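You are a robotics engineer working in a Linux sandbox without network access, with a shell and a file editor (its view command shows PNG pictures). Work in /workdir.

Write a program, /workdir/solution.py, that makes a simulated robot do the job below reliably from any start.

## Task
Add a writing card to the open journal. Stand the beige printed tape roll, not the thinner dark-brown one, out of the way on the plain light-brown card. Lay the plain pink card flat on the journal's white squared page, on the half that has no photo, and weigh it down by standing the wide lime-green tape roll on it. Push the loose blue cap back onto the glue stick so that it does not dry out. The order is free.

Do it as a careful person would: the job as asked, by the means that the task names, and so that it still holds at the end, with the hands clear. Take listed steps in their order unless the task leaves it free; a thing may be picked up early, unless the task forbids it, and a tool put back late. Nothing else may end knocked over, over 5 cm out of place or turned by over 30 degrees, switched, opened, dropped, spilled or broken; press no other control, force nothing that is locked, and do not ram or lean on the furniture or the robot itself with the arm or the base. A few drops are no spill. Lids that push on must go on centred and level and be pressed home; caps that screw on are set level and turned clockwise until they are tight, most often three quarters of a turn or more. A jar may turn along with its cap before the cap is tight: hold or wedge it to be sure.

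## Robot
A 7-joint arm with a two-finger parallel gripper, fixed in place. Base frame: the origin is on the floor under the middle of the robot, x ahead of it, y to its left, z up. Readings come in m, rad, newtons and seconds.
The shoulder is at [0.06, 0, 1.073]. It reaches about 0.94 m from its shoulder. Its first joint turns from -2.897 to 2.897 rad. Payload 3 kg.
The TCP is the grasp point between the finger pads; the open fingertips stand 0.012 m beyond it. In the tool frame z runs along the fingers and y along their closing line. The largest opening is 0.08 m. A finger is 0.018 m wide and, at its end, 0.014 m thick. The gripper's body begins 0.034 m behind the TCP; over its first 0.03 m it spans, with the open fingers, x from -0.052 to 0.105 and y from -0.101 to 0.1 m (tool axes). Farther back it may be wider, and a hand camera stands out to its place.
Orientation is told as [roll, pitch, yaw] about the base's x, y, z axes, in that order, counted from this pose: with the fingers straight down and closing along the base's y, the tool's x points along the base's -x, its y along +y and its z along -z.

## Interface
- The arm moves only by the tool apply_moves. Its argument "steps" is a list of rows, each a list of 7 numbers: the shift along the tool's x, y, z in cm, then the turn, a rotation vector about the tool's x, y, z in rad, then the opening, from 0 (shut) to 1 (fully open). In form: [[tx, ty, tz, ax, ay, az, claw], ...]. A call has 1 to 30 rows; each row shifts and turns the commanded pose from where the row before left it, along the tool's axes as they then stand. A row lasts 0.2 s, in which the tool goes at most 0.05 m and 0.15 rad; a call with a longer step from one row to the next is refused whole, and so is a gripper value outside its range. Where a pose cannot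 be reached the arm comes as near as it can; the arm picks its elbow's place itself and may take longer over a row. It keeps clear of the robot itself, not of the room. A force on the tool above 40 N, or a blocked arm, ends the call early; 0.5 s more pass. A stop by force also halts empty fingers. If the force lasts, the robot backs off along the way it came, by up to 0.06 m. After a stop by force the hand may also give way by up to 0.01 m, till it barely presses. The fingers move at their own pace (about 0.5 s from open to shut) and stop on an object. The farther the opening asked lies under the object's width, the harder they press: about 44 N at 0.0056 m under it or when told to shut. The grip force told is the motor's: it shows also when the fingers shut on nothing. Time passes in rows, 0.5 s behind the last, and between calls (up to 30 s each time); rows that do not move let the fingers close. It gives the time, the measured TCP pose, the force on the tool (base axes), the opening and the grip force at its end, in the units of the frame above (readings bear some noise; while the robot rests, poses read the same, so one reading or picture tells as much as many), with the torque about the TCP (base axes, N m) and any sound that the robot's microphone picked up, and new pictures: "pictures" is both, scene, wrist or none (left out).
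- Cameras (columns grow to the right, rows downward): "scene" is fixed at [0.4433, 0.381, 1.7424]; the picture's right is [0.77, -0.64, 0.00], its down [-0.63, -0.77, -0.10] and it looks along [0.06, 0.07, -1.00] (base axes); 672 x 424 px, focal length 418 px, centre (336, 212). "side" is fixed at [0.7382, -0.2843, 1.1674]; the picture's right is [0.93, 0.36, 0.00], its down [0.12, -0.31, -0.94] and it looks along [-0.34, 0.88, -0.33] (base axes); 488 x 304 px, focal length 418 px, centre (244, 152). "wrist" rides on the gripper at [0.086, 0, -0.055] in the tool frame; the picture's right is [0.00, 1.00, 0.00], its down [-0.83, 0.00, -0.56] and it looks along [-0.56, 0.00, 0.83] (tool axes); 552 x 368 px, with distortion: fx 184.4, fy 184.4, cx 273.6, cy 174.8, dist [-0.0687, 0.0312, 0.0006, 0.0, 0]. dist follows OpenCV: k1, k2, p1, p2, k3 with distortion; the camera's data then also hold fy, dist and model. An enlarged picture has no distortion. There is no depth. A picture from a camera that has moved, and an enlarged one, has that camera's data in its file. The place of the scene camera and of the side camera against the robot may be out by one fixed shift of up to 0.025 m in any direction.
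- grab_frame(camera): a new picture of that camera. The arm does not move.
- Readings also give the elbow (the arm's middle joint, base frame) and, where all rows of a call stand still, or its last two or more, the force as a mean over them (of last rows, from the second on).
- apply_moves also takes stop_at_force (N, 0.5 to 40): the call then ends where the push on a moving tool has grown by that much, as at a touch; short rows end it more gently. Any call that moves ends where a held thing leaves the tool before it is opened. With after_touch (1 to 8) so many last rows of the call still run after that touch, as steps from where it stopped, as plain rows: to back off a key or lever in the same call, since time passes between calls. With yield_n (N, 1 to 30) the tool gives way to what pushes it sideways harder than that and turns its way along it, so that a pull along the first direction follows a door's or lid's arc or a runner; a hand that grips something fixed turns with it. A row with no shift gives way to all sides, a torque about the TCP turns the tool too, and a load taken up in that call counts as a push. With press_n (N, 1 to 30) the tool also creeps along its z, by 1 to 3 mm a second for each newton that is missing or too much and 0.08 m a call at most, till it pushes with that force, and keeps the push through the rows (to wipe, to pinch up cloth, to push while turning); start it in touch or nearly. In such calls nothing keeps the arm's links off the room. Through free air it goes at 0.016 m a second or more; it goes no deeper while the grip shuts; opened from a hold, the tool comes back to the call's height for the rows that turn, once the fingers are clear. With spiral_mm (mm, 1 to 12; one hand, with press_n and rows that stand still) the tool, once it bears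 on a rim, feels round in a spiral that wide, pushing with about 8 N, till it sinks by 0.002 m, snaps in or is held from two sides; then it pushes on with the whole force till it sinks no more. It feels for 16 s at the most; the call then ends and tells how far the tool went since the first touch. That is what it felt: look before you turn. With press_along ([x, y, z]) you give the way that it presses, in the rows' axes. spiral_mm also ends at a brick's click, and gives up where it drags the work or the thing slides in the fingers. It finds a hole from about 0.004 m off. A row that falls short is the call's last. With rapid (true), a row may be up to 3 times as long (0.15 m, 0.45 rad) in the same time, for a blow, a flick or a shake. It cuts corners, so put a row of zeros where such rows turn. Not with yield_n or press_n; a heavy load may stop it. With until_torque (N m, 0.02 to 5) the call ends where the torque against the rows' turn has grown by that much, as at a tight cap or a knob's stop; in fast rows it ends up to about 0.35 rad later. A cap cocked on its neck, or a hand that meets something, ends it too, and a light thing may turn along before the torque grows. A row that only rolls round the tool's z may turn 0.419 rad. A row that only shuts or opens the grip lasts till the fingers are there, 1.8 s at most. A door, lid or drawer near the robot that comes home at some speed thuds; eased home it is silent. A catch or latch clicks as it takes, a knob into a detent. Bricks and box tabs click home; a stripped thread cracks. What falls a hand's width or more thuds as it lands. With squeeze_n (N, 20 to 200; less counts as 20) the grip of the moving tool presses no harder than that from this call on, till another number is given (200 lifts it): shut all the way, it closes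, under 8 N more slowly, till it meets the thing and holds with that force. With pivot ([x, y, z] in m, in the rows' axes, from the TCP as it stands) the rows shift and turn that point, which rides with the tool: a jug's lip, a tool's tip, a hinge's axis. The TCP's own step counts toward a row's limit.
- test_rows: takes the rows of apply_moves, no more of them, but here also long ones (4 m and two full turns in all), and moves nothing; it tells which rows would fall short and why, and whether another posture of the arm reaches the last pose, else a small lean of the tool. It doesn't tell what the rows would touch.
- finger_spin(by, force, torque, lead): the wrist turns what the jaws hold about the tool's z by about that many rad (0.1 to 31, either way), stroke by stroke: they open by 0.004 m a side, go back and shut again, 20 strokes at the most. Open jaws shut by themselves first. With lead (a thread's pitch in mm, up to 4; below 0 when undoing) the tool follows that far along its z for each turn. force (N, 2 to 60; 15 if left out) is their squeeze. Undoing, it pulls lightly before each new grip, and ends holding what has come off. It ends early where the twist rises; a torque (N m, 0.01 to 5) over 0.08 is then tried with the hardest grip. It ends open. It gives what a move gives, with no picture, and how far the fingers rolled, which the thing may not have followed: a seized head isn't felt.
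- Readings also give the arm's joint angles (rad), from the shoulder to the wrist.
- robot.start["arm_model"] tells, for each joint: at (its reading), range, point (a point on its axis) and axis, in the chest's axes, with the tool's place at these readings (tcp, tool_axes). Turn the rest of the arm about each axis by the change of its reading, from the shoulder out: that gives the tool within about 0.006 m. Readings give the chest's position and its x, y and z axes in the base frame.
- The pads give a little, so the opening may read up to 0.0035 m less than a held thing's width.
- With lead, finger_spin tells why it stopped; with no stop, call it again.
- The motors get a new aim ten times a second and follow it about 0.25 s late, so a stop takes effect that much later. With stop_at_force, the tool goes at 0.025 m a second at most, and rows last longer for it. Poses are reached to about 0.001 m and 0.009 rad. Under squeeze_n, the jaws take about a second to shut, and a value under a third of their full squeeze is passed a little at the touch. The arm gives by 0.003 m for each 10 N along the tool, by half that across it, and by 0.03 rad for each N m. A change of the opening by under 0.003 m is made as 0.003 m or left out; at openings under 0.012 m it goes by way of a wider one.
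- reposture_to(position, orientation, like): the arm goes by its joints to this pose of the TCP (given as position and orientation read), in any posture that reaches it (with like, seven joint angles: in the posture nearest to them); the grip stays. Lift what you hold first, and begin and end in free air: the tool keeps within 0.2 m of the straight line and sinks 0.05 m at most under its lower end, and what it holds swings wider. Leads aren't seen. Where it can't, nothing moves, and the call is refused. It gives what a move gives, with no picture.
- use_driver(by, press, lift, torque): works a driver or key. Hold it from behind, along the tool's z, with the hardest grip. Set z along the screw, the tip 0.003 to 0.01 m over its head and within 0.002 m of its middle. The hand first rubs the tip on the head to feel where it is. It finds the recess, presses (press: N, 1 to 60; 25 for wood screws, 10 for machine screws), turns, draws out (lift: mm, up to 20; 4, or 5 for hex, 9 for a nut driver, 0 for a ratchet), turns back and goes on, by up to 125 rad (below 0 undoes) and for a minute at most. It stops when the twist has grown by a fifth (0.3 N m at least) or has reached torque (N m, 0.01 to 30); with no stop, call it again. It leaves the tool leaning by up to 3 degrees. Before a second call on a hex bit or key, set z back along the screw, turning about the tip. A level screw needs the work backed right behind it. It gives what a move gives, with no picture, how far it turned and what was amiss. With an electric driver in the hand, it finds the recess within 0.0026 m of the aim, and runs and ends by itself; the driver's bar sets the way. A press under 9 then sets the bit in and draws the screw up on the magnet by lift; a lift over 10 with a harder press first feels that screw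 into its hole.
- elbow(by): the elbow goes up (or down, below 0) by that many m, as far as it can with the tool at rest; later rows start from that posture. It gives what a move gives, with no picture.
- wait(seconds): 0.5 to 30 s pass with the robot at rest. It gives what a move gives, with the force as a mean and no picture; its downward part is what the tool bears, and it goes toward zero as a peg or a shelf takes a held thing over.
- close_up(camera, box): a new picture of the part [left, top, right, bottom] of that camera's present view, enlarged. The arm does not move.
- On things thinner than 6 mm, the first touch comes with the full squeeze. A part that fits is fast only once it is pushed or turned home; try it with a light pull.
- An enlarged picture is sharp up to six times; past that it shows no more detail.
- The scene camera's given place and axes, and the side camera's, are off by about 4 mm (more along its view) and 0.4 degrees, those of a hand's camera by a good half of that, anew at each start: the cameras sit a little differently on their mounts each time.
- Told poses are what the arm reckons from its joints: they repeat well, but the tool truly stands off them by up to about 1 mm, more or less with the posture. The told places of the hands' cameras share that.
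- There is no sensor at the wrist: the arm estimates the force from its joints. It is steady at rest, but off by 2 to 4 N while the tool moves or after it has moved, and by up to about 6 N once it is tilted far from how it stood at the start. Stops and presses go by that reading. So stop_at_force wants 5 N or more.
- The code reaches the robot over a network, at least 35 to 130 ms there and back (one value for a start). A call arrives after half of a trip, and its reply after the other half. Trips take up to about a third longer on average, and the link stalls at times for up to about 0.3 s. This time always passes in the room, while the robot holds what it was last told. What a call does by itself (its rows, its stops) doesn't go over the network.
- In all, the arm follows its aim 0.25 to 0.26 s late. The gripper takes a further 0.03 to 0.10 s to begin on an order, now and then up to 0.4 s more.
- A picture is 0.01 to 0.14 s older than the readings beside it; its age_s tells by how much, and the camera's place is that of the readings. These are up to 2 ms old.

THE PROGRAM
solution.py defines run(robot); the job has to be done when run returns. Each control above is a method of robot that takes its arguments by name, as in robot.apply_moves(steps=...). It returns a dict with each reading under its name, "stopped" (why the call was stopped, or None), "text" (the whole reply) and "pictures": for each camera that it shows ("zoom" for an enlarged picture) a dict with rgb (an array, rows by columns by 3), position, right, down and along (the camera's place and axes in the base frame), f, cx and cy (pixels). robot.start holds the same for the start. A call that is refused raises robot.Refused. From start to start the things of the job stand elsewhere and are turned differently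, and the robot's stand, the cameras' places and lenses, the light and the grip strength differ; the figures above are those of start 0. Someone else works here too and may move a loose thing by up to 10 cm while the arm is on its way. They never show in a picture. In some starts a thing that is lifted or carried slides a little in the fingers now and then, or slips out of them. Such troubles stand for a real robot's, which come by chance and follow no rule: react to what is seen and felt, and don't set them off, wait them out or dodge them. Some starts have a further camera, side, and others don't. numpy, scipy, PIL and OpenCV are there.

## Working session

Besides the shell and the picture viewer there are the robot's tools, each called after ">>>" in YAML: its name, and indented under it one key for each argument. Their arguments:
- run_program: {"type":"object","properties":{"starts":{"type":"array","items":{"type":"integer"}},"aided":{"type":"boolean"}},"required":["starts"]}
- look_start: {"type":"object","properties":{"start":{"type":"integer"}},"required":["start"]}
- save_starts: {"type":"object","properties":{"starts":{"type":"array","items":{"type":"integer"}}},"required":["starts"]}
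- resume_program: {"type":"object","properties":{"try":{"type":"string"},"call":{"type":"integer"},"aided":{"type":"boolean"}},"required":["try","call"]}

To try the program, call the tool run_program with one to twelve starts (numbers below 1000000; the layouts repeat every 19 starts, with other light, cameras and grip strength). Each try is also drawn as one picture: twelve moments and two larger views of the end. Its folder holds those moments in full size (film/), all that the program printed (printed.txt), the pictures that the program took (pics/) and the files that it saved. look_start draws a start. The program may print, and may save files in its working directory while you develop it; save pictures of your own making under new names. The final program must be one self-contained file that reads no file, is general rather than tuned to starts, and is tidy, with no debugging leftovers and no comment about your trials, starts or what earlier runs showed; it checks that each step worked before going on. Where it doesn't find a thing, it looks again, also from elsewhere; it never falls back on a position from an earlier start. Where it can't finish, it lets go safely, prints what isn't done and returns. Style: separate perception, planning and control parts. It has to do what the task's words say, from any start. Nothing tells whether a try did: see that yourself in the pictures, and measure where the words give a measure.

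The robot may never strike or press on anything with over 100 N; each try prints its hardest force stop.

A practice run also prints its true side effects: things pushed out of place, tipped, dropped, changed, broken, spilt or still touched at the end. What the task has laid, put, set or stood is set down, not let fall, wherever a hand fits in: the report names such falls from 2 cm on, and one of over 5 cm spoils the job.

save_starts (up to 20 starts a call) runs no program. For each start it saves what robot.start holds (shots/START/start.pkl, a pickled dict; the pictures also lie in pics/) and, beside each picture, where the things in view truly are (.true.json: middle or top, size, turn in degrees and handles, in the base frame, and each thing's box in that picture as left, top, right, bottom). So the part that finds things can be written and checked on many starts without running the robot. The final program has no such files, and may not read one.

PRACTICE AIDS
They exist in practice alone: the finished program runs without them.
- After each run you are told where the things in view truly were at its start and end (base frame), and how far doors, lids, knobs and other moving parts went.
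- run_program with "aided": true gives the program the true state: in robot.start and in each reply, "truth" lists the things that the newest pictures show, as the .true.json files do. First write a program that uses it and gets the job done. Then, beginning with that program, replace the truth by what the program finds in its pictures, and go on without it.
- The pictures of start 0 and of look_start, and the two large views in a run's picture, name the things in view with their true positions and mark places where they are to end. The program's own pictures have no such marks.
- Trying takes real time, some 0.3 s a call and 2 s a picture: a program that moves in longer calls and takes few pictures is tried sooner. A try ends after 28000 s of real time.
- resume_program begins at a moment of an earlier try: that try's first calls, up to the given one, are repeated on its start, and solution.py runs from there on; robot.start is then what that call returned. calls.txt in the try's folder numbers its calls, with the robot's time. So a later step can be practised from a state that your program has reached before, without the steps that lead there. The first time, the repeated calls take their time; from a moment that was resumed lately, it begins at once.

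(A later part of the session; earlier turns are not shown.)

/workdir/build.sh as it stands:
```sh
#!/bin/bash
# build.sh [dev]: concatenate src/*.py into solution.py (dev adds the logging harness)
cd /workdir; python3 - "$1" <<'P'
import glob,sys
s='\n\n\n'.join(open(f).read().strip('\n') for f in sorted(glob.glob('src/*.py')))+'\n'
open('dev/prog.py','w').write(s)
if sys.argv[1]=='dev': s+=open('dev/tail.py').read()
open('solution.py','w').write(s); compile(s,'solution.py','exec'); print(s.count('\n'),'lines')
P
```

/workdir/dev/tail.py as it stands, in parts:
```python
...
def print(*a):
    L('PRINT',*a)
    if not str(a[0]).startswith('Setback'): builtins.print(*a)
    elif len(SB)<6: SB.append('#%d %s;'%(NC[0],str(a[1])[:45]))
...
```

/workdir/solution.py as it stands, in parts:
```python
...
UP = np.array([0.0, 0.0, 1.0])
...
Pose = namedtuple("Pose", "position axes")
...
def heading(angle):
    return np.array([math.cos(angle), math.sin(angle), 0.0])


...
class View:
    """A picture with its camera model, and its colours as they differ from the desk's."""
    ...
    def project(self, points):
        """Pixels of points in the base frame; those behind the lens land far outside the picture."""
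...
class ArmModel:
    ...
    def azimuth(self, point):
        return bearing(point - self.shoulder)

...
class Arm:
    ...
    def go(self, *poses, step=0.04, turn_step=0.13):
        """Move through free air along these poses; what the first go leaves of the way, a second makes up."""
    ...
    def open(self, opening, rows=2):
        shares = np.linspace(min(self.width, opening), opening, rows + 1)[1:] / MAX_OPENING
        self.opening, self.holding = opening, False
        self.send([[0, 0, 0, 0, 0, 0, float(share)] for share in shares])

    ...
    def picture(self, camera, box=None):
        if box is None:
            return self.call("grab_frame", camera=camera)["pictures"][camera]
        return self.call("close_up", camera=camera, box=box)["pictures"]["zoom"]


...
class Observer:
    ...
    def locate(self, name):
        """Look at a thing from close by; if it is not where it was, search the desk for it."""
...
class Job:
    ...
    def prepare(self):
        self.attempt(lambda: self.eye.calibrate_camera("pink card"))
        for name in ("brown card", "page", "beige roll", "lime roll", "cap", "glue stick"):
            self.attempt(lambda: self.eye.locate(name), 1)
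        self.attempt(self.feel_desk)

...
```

View /workdir/dev/m1026c.png

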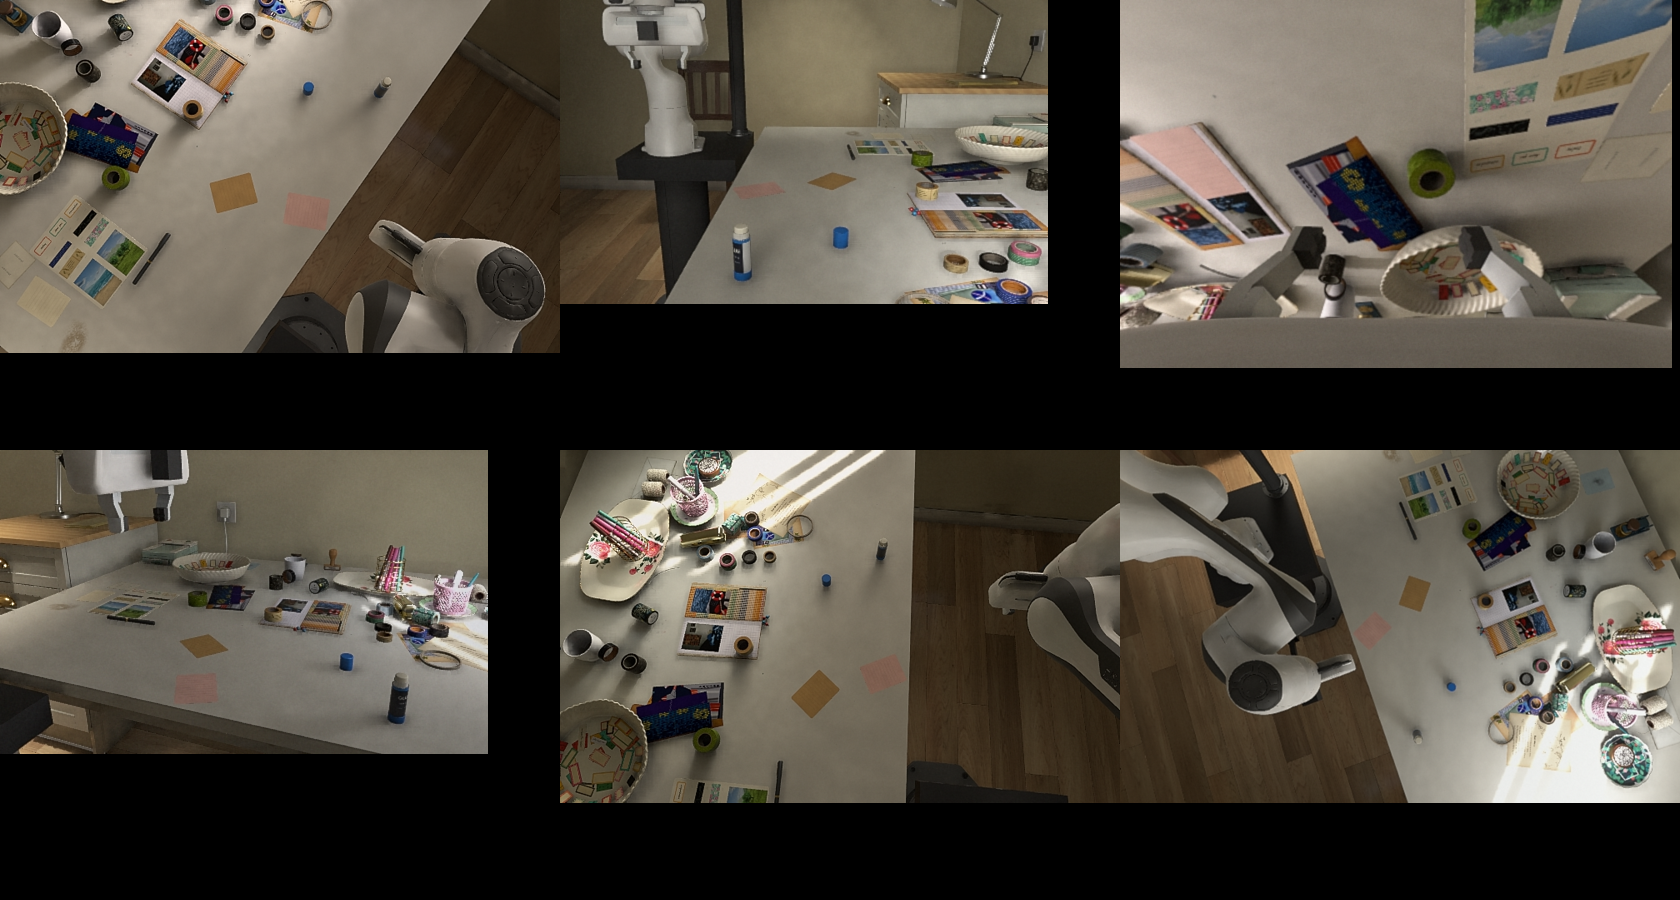

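```bash
cd /workdir; cat > dev/bowl.py <<'E'
import json,glob,sys
sys.path.insert(0,'.')
import numpy as np, cv2
from PIL import Image
import solution as S
from scipy.optimize import minimize
def load(f):
    j=json.load(open(f+'.json')); j['rgb']=np.array(Image.open(f+'.png').convert('RGB')); return S.View(j)
fs=['runs/063_start1026/pics/000_scene','runs/063_start1026/pics/000_side','runs/063_start1026/pics/165_wrist','shots/0/pics/000_side','shots/19/pics/000_scene','shots/57/pics/000_scene']
V=[load(f) for f in fs]
def hit(v,px,z):
    d=np.array([(px[0]-v.centre[0])/v.focal[0],(px[1]-v.centre[1])/v.focal[1],1])@v.axes
    return v.origin+d*(z-v.origin[2])/d[2]
for z in (0.79,0.81,0.83):
    v=V[5]; s=672/560
    print(z,hit(v,((1538-1120)*s,(482-450)*s),z),hit(v,((1580-1120)*s,(482-450)*s),z))
    v=V[3]
    print(' side',hit(v,(211,566-450),z),hit(v,(172,566-450),z),hit(v,(250,567-450),z))
    v=V[1]
    print(' side2',hit(v,(955-560,131),z))
c=[float(x) for x in sys.argv[1:5]] if len(sys.argv)>4 else None
if c:
    tiles=[]
    for v in V:
        a=np.linspace(0,6.28,60); P=np.stack([c[0]+c[3]*np.cos(a),c[1]+c[3]*np.sin(a),c[2]+0*a],-1)
        px=v.project(P); m=px.mean(0); r=np.ptp(px,axis=0).max()*0.7
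        k=500/(2*r)
        M=np.array([[k,0,250-k*m[0]],[0,k,250-k*m[1]]])
        im=cv2.warpAffine(v.rgb,M,(500,500),flags=cv2.INTER_CUBIC)
        for p in px: cv2.circle(im,tuple(int(x) for x in M@[*p,1]),2,(255,0,0),-1)
        tiles.append(im)
    Image.fromarray(np.vstack([np.hstack(tiles[:3]),np.hstack(tiles[3:])])).save('dev/bowl.png')
E
python3 dev/bowl.py
```

```text
0.79 [0.13078713 1.00407943 0.79      ] [0.1774656  1.13397036 0.79      ]
 side [0.11004162 1.04011214 0.79      ] [-0.02123187  0.99024563  0.79      ] [0.24616824 1.07661178 0.79      ]
 side2 [-0.09505757  0.91847163  0.79      ]
0.81 [0.13942774 0.99079287 0.81      ] [0.18512299 1.11794782 0.81      ]
 side [0.14333035 0.96992602 0.81      ] [0.01901359 0.92270214 0.81      ] [0.27224305 1.00449139 0.81      ]
 side2 [-0.00779437  0.88927165  0.81      ]
0.83 [0.14806834 0.97750631 0.83      ] [0.19278037 1.10192527 0.83      ]
 side [0.17661908 0.8997399  0.83      ] [0.05925906 0.85515865 0.83      ] [0.29831787 0.932371   0.83      ]
 side2 [0.07946883 0.86007168 0.83      ]
```

```bash
cd /workdir; python3 dev/bowl.py 0.14 0.97 0.81 0.13 >/dev/null
```

```text
(no output)
```

View /workdir/dev/bowl.png

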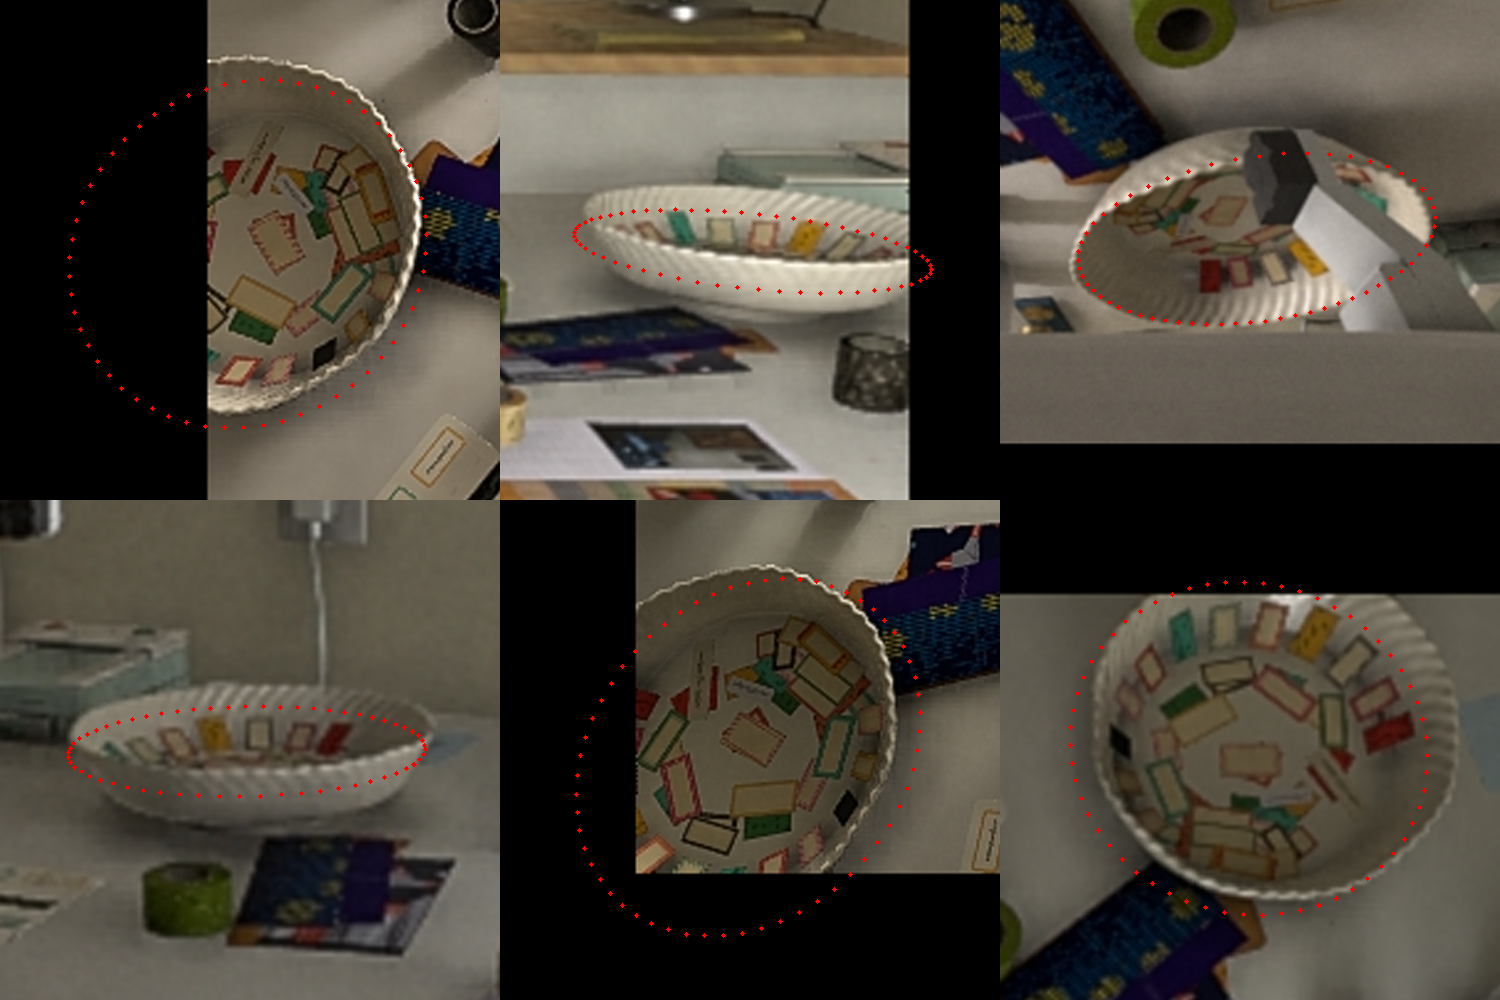

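```bash
cd /workdir; cp -r src dev/src_v3; cat dev/tail.py; cat dev/y10.py; sed -n 150,469p src/10_percept.py
```

```text
# ======== dev harness (not part of the final program)
import json, pickle, time, traceback, builtins
TN={'beige roll':'vintage label tape roll','brown card':'kraft journalling card','pink card':'pink journalling card','page':'squared page lower half','lime roll':'wide lime tape roll','glue stick':'glue stick','capped stick':'glue stick','cap':'glue cap'}
LOG=open('log.txt','w'); TRUTH={}; VIEWS=[]
def L(*a): LOG.write(' '.join(str(x) for x in a)+'\n'); LOG.flush()
np.set_printoptions(precision=4,suppress=True,linewidth=200)
SB=[]; JOB=[]
def print(*a):
    L('PRINT',*a)
    if not str(a[0]).startswith('Setback'): builtins.print(*a)
    elif len(SB)<6: SB.append('#%d %s;'%(NC[0],str(a[1])[:45]))
_ji=Job.__init__
NOSIDE=True
def ji(self,robot):
    JOB.append(self); _ji(self,robot)
    if NOSIDE: self.eye.pictures={k:v for k,v in self.eye.pictures.items() if k!='side'}
Job.__init__=ji
_call=Arm.call; NC=[0]
def call(self,control,**kw):
    r=_call(self,control,**kw); NC[0]+=1
    for th in r.get('truth') or []:
        if th['name'] in TN.values():
            o=TRUTH.get(th['name']); c=th.get('centre',th.get('top'))
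            if o and (np.linalg.norm(np.subtract(c,o.get('centre',o.get('top'))))>0.0025 or abs(th.get('tilt',0)-o.get('tilt',0))>1): L('   TRUE',th['name'][:9],c,th['yaw'],th.get('tilt'))
            TRUTH[th['name']]=th
    if 'position' in r: L('  #%d'%NC[0],control[:5],len(kw.get('steps',[])),{k:v for k,v in kw.items() if k in('press_n','stop_at_force','squeeze_n')} or '','t',r['clock'],r['position'],'F',r['contact_force'],'w',r['grip_width'],'q%.1f,%.1f'%(r['joint angles'][2],r['joint angles'][4]),(r['stopped'] or '')[:100],r.get('heard') or '')
    else: VIEWS.append(dict(call=NC[0],pic=list(r['pictures'].values())[0],pose=tuple(self.pose),width=self.width,truth=dict(TRUTH)))
    return r
Arm.call=call
_rec=Observer.recognise
def recognise(self,view,name,near,radius,expected=None):
    s=_rec(self,view,name,near,radius,expected); t=TRUTH.get(TN[name]); VIEWS[-1].update(name=name,near=near,radius=radius,error=self.camera_error.copy())
    if s is None:
        f=find_shape(view,SHAPES[name],self.ground(near),radius,self.on_desk); L('  #%d'%NC[0],'SEE',name,'None r',radius,f and round(f[0].score,2))
    else: L('  #%d'%NC[0],'SEE',name,s.position,round(math.degrees(s.yaw),1),'score %.2f'%s.score,'LYING' if s.lying else '','' if not t else 'err %s'%((s.position-t.get('centre',t.get('top')))[:2]*1000).round(1))
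    return s
Observer.recognise=recognise
def traced(cls,n,show=None):
    f=getattr(cls,n)
    def g(self,*a,**k):
        L(n,*[x for x in a if isinstance(x,str)]); r=f(self,*a,**k)
        if show: L('  ->',show(self,r))
        return r
    setattr(cls,n,g)
for n in 'take carry set_down slide_card pinch_card put_card_down cap_stick recover'.split(): traced(Job,n)
traced(Job,'plan_move',lambda s,r:[s.model.to_polar(p).round(2) for p in r]); traced(Job,'centre_cap',lambda s,r:r.position)
traced(Observer,'locate'); traced(Observer,'calibrate_camera',lambda s,r:(s.camera_error,s.desk)); traced(Observer,'correct_height',lambda s,r:(s.camera_error,s.desk))
traced(Observer,'measure_edge',lambda s,r:(s.edge.point@s.edge.inward,math.degrees(bearing(s.edge.inward))))
_fc=fit_held_cap
def fit_held_cap(view,frame):
    p,sh=_fc(view,frame)
    t=TRUTH.get('glue cap'); L('  held cap',(p-frame.position)@frame.axes*1000,'share %.2f'%sh,t and ('err',(p+0.014*UP-t['centre'])*1000,t['tilt']))
    return p,sh
_ps=plan_slide
def plan_slide(model,*a):
    t0=time.process_time(); s=_ps(model,*a); s and L('  slide',len(s),s[0].start,s[0].end,np.round(s[0].grip,2),round(time.process_time()-t0,1)); return s
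_run=run
def run(robot):
    t0=time.time()
    try: _run(robot)
    except Exception: L(traceback.format_exc()); builtins.print(traceback.format_exc()[-600:])
    P=JOB[0].eye.places
    try:
        R=turn(P['page'].yaw*UP); f=lambda a,b:((P[a].position-P[b].position)@R*1000)[:2].round(1)
        builtins.print('card',f('pink card','page'),round(math.degrees(wrap(P['pink card'].yaw-P['page'].yaw,math.pi))),'lime',f('lime roll','pink card'),'beige',f('beige roll','brown card'),'|',*SB)
    except KeyError: builtins.print(*SB)
    L('real',time.time()-t0,'cpu',time.process_time()); pickle.dump(VIEWS,open('views.pkl','wb'))
def _run(robot):
    job=Job(robot); job.prepare()
    g=Goal('cap',job.stick_is_capped,job.cap_stick,None)
    builtins.print(job.attempt(lambda:job.achieve(g)))
    """The journal about the middle of its free half page; x points to the photo, y away from the spine."""
    middle = np.array([PHOTO_OFFSET, 0, PAGE_HEIGHT])
    photo = middle + grid(np.linspace(-0.045, 0.045, 7), np.linspace(-0.032, 0.032, 5))
    margins = [middle + grid(np.linspace(-0.045, 0.045, 7), [side * (PHOTO_WIDTH / 2 + 0.004)]) for side in (-1, 1)]
    free = grid(np.linspace(-0.04, 0.046, 7), np.linspace(-0.042, 0.042, 5), [PAGE_HEIGHT])
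    facing = grid(np.linspace(-0.038, 0.14, 7), [-0.06, -0.095, -0.13], [PAGE_HEIGHT])
    beyond = grid([-0.08], np.linspace(-0.13, 0.04, 7))
    return Shape([("dark", photo, 1), *[("paper", margin, 0.4) for margin in margins], ("paper or pink", free, 0.7),
                  ("bright", facing, 0.5), ("desk", beyond, 0.5)], ("dark", middle), 2 * math.pi)


SHAPES = {"pink card": card_shape("pink"), "brown card": card_shape("tan"), "page": page_shape(),
          "beige roll": roll_shape(CYLINDERS["beige roll"], "tan", "beige"),
          "lime roll": roll_shape(CYLINDERS["lime roll"], "lime", "lime"),
          "cap": cap_shape(CYLINDERS["cap"]), "glue stick": stick_shape(CYLINDERS["glue stick"]),
          "capped stick": capped_shape(CYLINDERS["capped stick"])}


def shape_yaws(view, shape, positions, yaws):
    if shape.symmetry:
        return yaws
    return np.arctan2(view.origin[1] - positions[:, 1], view.origin[0] - positions[:, 0])


def shape_scores(view, shape, positions, yaws):
    """How well the shape fits at each of many places, from 0 to 1; hidden points count as doubtful."""
    yaws = shape_yaws(view, shape, positions, yaws)
    scores = np.ones(len(positions))
    for first in range(0, len(positions), 5000):
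        batch = slice(first, first + 5000)
        for colour, points, power in shape.parts:
            pixels = view.project(placed(points, positions[batch], yaws[batch]))
            clear = view.read(view.clear, pixels)
            support = view.read(view.colour(colour), pixels) * clear + 0.3 * (1 - clear)
            scores[batch] *= (0.02 + 0.98 * support.mean(1)) ** power
    return scores


def find_shape(view, shape, centre, radius, allowed=None, count=1):
    """The best places for a shape within a radius of a centre and at its height, best first."""
    step = 0.008 if shape.symmetry else 0.004
    span = np.arange(-radius, radius + step / 2, step)
    spots = grid(span, span)
    spots = spots[np.hypot(spots[:, 0], spots[:, 1]) <= radius] + centre
    if allowed is not None:
        spots = spots[allowed(spots)]
    seed_colour, seed_point = shape.seed
    seed_image = cv2.dilate(view.colour(seed_colour) * view.clear, np.ones((3, 3), np.uint8))
    places = []
    for yaw in np.arange(0, shape.symmetry or 0.1, math.pi / 18):
        yaws = shape_yaws(view, shape, spots, np.full(len(spots), yaw))
        u, v = np.rint(view.project(placed(np.array([seed_point], float), spots, yaws)[:, 0])).astype(int).T
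        hit = (u >= 0) & (v >= 0) & (u < view.width) & (v < view.height)
        hit[hit] = seed_image[v[hit], u[hit]] > 0.4
        places.append(np.column_stack([spots[hit], yaws[hit]]))
    places = np.vstack(places)
    sketch = shape._replace(parts=[(colour, points[::3], power) for colour, points, power in shape.parts])
    scores = shape_scores(view, sketch, places[:, :3], places[:, 3])
    found = []
    while len(found) < count + 3 and len(scores) and scores.max() > 0:
        best = places[scores.argmax()]
        scores[np.hypot(*(places[:, :2] - best[:2]).T) < 0.025] = 0
        found.append(climb(view, shape, best, step))
    found.sort(key=lambda sighting: -sighting.score)
    return [s for i, s in enumerate(found) if all(gap(s.position, t.position) > 0.02 for t in found[:i])][:count]


def climb(view, shape, place, step):
    """Improve a place (x, y, z, yaw) on ever finer grids."""
    offsets = np.linspace(-1, 1, 5)
    moves = grid(offsets, offsets, offsets * 20 if shape.symmetry else [0.0])
    moves = np.insert(moves, 2, 0.0, axis=1)
    for size in (step, step / 2, step / 4):
        places = place + moves * size
        scores = shape_scores(view, shape, places[:, :3], places[:, 3])
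        place = np.average(places, 0, np.exp((scores / scores.max() - 1) / 0.01))
    return Sighting(place[:3], place[3], scores.max())


Piece = namedtuple("Piece", "image points normals tangents")    # of an outline; the image is brighter inside


def find_edges(view, piece, reach):
    """Near each point of a piece: the edge's pixel, its normal in the picture, its sureness; whether it is in view."""
    offsets = np.linspace(-1, 1, 41)
    normals = np.cross(piece.tangents, piece.points - view.origin)
    normals *= (np.sign((normals * piece.normals).sum(1)) / np.linalg.norm(normals, axis=1))[:, None]
    pixels = view.project(piece.points[:, None] + reach * offsets[:, None] * normals[:, None])
    drops = -np.gradient(cv2.GaussianBlur(view.read(piece.image, pixels), (7, 1), 1.2), axis=1)
    peak = (drops * (1 - 0.5 * offsets ** 2)).argmax(1)
    strength = drops[np.arange(len(peak)), peak]
    crest = np.maximum(drops - 0.5 * strength[:, None], 0) * (np.abs(np.arange(41) - peak[:, None]) < 9)
    edge = piece.points + reach * ((crest @ offsets) / (crest.sum(1) + 1e-9))[:, None] * normals
    along = view.project(edge + 1e-3 * piece.tangents) - view.project(edge)
    across = along[:, ::-1] * [1, -1] / (np.linalg.norm(along, axis=1, keepdims=True) + 1e-9)
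    seen = view.read(view.clear, pixels).min(1) > 0.99
    typical = max(np.percentile(strength[seen], 70), 0.005) if seen.any() else 1.0
    return view.project(edge), across, seen * ramp(strength / typical, 0.15, 0.6), seen


def fit_outline(view, outline, guess, reaches, pull=1.0):
    """Adjust a model's numbers till its outline(numbers), a list of pieces, lies on the picture's edges.

    pull holds each number to its guess (pixels per unit). Returns the numbers and the
    share of the visible outline that lies on an edge."""
    numbers = guess = np.array(guess, float)
    distance = np.linalg.norm(outline(guess)[0].points.mean(0) - view.origin)
    slack = 1 + 0.0003 * view.focal[0] / distance       # pixels by which a true edge may miss the model
    for reach in reaches:
        found = [find_edges(view, piece, reach) for piece in outline(numbers)]
        targets, across, weights, seen = (np.concatenate(column) for column in zip(*found))

        def misses(values):
            pixels = view.project(np.vstack([piece.points for piece in outline(values)]))
            return ((pixels - targets) * across).sum(1)

        numbers = least_squares(lambda values: np.r_[misses(values) * weights, (values - guess) * pull], numbers,
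                                loss="soft_l1", f_scale=slack / 4, x_scale=1e-3).x
    return numbers, float(weights @ (np.abs(misses(numbers)) < slack) / max(seen.sum(), 0.5 * len(seen)))


def level_piece(image, points, normals, position, yaw):
    normals = placed(normals, np.zeros(3), yaw)
    return Piece(image, placed(points, position, yaw), normals, np.cross(UP, normals))


def fit_card(view, sighting, image, free_height=False):
    """A card's place from its edges; with free_height its distance follows from its size."""
    points, normals = rim(CARD_LENGTH, CARD_WIDTH, 12)
    numbers, share = fit_outline(view, lambda n: [level_piece(image, points, normals, n[:3], n[3])],
                                 [*sighting.position, sighting.yaw], (0.007, 0.004, 0.003),
                                 np.array([1, 1, 1 if free_height else 1e5, 1]))
    return Sighting(numbers[:3], numbers[3], sighting.score), share


def fit_page(view, sighting):
    """The free half page's place from the rim of the photo on the other half."""
    points, normals = rim(PHOTO_LENGTH, PHOTO_WIDTH, 10)
    dark, z = -view.light, sighting.position[2]

    def outline(n):
        middle = at_height(n, z + PAGE_HEIGHT) + PHOTO_OFFSET * heading(n[2])
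        return [level_piece(dark, points, normals, middle, n[2] + PHOTO_TURN)]

    numbers, share = fit_outline(view, outline, [*sighting.position[:2], sighting.yaw], (0.008, 0.005, 0.003))
    return Sighting(at_height(numbers, z), numbers[2], sighting.score), share


def fit_roll(view, sighting, roll):
    """A tape roll's place from the rim of its bore, the far rim of its top and the near rim of its foot."""
    bore, dull = arcs([1.0], [0]), -(view.light + view.yellow)

    def outline(n):
        front = facing(view, Pose(at_height(n, sighting.position[2]), np.eye(3)))
        return [level_piece(dull, (BORE_RADIUS + n[2]) * bore, bore, front.position + roll.height * UP, 0.0),
                rim_piece(view.yellow, front, roll.radius, roll.height, 1, 180),
                rim_piece(view.yellow, front, roll.radius, 0, -1)]

    numbers, share = fit_outline(view, outline, [*sighting.position[:2], 0], (0.005, 0.003, 0.002),
                                 np.array([300, 300, 2000]))
    return sighting._replace(position=at_height(numbers, sighting.position[2])), share


def fit_stick(view, sighting):
    """A standing glue stick's place from the rims of its two blue bands."""
    blue, radius = -(view.red + view.yellow), CYLINDERS["glue stick"].radius

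    def outline(n):
        frame = facing(view, Pose(at_height(n, sighting.position[2]), np.eye(3)))
        return [rim_piece(blue, frame, radius, height, way)
                for height, way in ((0, -1), (STICK_BANDS[0], 1), (STICK_BANDS[1], -1))]

    numbers, share = fit_outline(view, outline, sighting.position[:2], (0.004, 0.002, 0.0015))
    return sighting._replace(position=at_height(numbers, sighting.position[2])), share


def cap_frame(cap):
    """The frame of one end of the cap; z runs along the cap: upwards, or along the yaw if it lies."""
    if not cap.lying:
        return Pose(cap.position, np.eye(3))
    radius, height = CYLINDERS["cap"]
    axes = turn(cap.yaw * UP) @ turn([0, math.pi / 2, 0])
    return Pose(cap.position + radius * UP - height / 2 * axes[:, 2], axes)


def fit_cap(view, cap):
    """The place of a standing or a lying cap from its outline; its yaw is told towards the camera."""
    blue, (radius, height) = np.tanh(-1.5 * (view.red + view.yellow)), CYLINDERS["cap"]
    deep, front = blue - 0.4 * view.light, bearing(view.origin - cap.position)
    cap = cap._replace(yaw=front + wrap(cap.yaw - front, math.pi))
    shows_end = (view.origin - cap_frame(cap).position) @ cap_frame(cap).axes[:, 2] > height

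    def moved(n):
        return cap._replace(position=at_height(n, cap.position[2]), yaw=n[2])

    def outline(n):
        frame = facing(view, cap_frame(moved(n)))
        return [rim_piece(blue, frame, CAP_RIMS[0], 0, -1),
                rim_piece(blue, frame, CAP_RIMS[1], height, 1, 180 if shows_end else 0),
                side_piece(view, deep, frame, radius + n[3], 0.001, height - 0.003)]

    numbers, share = fit_outline(view, outline, [*cap.position[:2], cap.yaw, 0], (0.007, 0.004, 0.002, 0.0015),
                                 np.array([1, 1, 1, 500]))
    return moved(numbers), share


def fit_loose_cap(view, cap):
    """The place of the cap, which is taken to stand unless a lying one fits clearly."""
    fits = [fit_cap(view, cap._replace(lying=False))]
    if fits[0][1] < 0.93:
        fits += [fit_cap(view, cap._replace(yaw=yaw, lying=True)) for yaw in np.arange(8) * math.pi / 8]
    return max((fit for fit in fits if fit[1] > 0.78 or not fit[0].lying), key=lambda fit: fit[1])


def shows_bore(view, cap):
    """Whether the end of the cap that faces the camera is its open one: a bright rim round a darker hollow."""
    frame = cap_frame(cap)
    rings = frame.position + arcs([0.009, 0.0116], [CYLINDERS["cap"].height]) @ frame.axes.T
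    hollow, border = view.read(view.light, view.project(rings).reshape(2, -1, 2))
    return np.median(border - hollow) > 0.25


def fit_held_cap(view, frame):
    """Where the rim of the cap in the fingers is: it was gripped a little off the frame, or has slid along it."""
    blue, height = -(view.red + view.yellow), CYLINDERS["cap"].height

    def outline(n):
        front = facing(view, Pose(frame.position + frame.axes @ n, frame.axes))
        return [rim_piece(blue, front, CAP_RIMS[0], 0, -1), rim_piece(blue, front, CAP_RIMS[1], height, 1, 180),
                rim_piece(view.light, front, CAP_RIMS[1], height, -1)]

    fits = []
    for pull, doubt in (([1, 1, 1e5], 0.0), ([1e5, 1, 1], 0.12)):
        numbers, _ = fit_outline(view, lambda n: outline(n)[:1], np.zeros(3), (0.007, 0.003, 0.0015), np.array(pull))
        numbers, share = fit_outline(view, outline, numbers, (0.0015, 0.001), np.array([1, 1, 2000]))
        fits.append((frame.position + frame.axes @ numbers, share - doubt))
    return max(fits, key=lambda fit: fit[1])


def cap_at_finger(view, pose, opening):
    """Whether the cap lies against one of the open fingers instead of midway between them."""
    def blueness(offsets):
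        points = pose.position + grid([0.0], offsets, np.linspace(-0.004, 0.008, 4)) @ pose.axes.T
        return view.read(view.colour("blue"), view.project(points)[None]).mean()

    near = opening / 2 - np.array([0.003, 0.006])
    beyond = near - 2 * CYLINDERS["cap"].radius - 0.001
    return any(blueness(side * near) - blueness(side * beyond) > 0.5 for side in (-1, 1))


def facing(view, frame):
    """A cylinder's frame, turned about its axis till x points to the camera."""
    return Pose(frame.position, frame.axes @ turn(bearing((view.origin - frame.position) @ frame.axes) * UP))


def framed_piece(image, frame, points, normals, tangents):
    return Piece(image, frame.position + points @ frame.axes.T, normals @ frame.axes.T, tangents @ frame.axes.T)


def rim_piece(image, frame, radius, height, way, middle=0):
    """An arc of a cylinder's rim round an angle in degrees; way is 1 if the image is brighter below it, else -1."""
    points = arcs([radius], [height], middle - 65, middle + 65, 15)
    return framed_piece(image, frame, points, 0 * points + way * UP, np.cross(UP, points) / radius)


def side_piece(view, image, frame, radius, low, high):
    """The two lines along which the camera's rays graze a cylinder."""
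    distance = (view.origin - frame.position) @ frame.axes[:, 0]
    graze = math.degrees(math.acos(np.clip(radius / distance, 0, 0.99)))
    points = arcs([radius], np.linspace(low, high, 10), -graze, graze, 2)
    return framed_piece(image, frame, points, points * [1, 1, 0] / radius, 0 * points + UP)


def find_desk_edge(view, desk):
    """The straight border, facing the robot, between the desk's colour and the floor's."""
    angles, distances, _ = grid(np.radians(np.arange(-180, 180, 2)), np.arange(0.1, 0.6, 0.01)).T
    feet = np.stack([distances * np.cos(angles), distances * np.sin(angles), desk + 0 * angles], -1)
    sides = [view.project(placed(grid([offset], np.linspace(-0.8, 0.8, 33)), feet, angles))
             for offset in (-0.015, 0.015, 0.05)]
    outer, inner, farther = (view.read(view.colour("desk"), pixels) for pixels in sides)
    seen = view.read(view.clear, sides[0]) * view.read(view.clear, sides[1])
    best = (seen * (np.minimum(inner, farther) - outer)).sum(1).argmax()
    return Edge(feet[best], heading(angles[best]))


def fit_desk_edge(view, edge, near, span):
    """The edge, refined within a span to both sides of a point; the camera must be over the desk."""
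    foot = near - ((near - edge.point) @ edge.inward) * edge.inward
    foot[2] = edge.point[2]
    points = grid([0.0], np.linspace(-span, span, 40))
    image = view.colour("desk") + 0.5 * view.light
    numbers, share = fit_outline(
        view, lambda n: [level_piece(image, points, 0 * points + [-1, 0, 0], foot + n[0] * edge.inward, n[1])],
        [0.0, bearing(edge.inward)], (0.045, 0.02, 0.008, 0.004))
    return Edge(foot + numbers[0] * edge.inward, heading(numbers[1])), share


def refine(view, name, sighting):
    """A sighting made exact by the thing's edges, and the share of them that was found."""
    if name == "page":
        return fit_page(view, sighting)
    if name.endswith("card"):
        return fit_card(view, sighting, view.red if name == "pink card" else view.yellow)
    if name.endswith("roll"):
        return fit_roll(view, sighting, CYLINDERS[name])
    if name.endswith("stick"):
        return fit_stick(view, sighting)
    return fit_loose_cap(view, sighting)


def hand_blockers(pose, opening, held=None):
    """Convex parts of the hand, and of a held cylinder, that hide things from a camera."""
    parts = [grid([-0.03, 0.022], np.linspace(-0.105, 0.105, 9), [-0.034, -0.04])]
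    for side in (-1, 1):
        tip = grid([-0.011, 0.011], side * (opening / 2 + np.array([-0.001, 0.016])), [0.0145, -0.008])
        root = grid([-0.013, 0.013], side * (opening / 2 + np.array([0.004, 0.032])), [-0.034])
        parts.append(np.vstack([tip, root]))
    if held is not None:
        parts.append(arcs([held.radius + 0.006], [-0.02, held.height]))
    return [pose.position + part @ pose.axes.T for part in parts]
```

```bash
cd /workdir; cat > dev/y11.py <<'E'
def _run(robot):
    job=Job(robot); job.prepare(); arm,eye=job.arm,job.eye
    data=[]
    for name in ('lime roll','beige roll','brown card','cap'):
        s=eye.locate(name); base=arm.pose; rec=dict(name=name,place=tuple(s),desk=eye.desk,views={},places={k:tuple(v) for k,v in eye.places.items()})
        side=base.axes[:,1]; back=-heading(job.model.azimuth(s.position))
        for key,shift in (('base',0*UP),('side',0.04*side),('up',0.04*UP),('back',0.04*back),('left',-0.04*side)):
            arm.go(Pose(base.position+shift,base.axes))
            p=arm.pose
            rec['views'][key]=dict(pic=arm.picture('wrist'),shift=p.axes@eye.camera_error,pose=tuple(p),width=arm.width)
        data.append(rec)
    pickle.dump(data,open('stereo.pkl','wb'))
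E
./build.sh dev; cat solution.py dev/y11.py > s.tmp && mv s.tmp solution.py
```

```text
1919 lines
```

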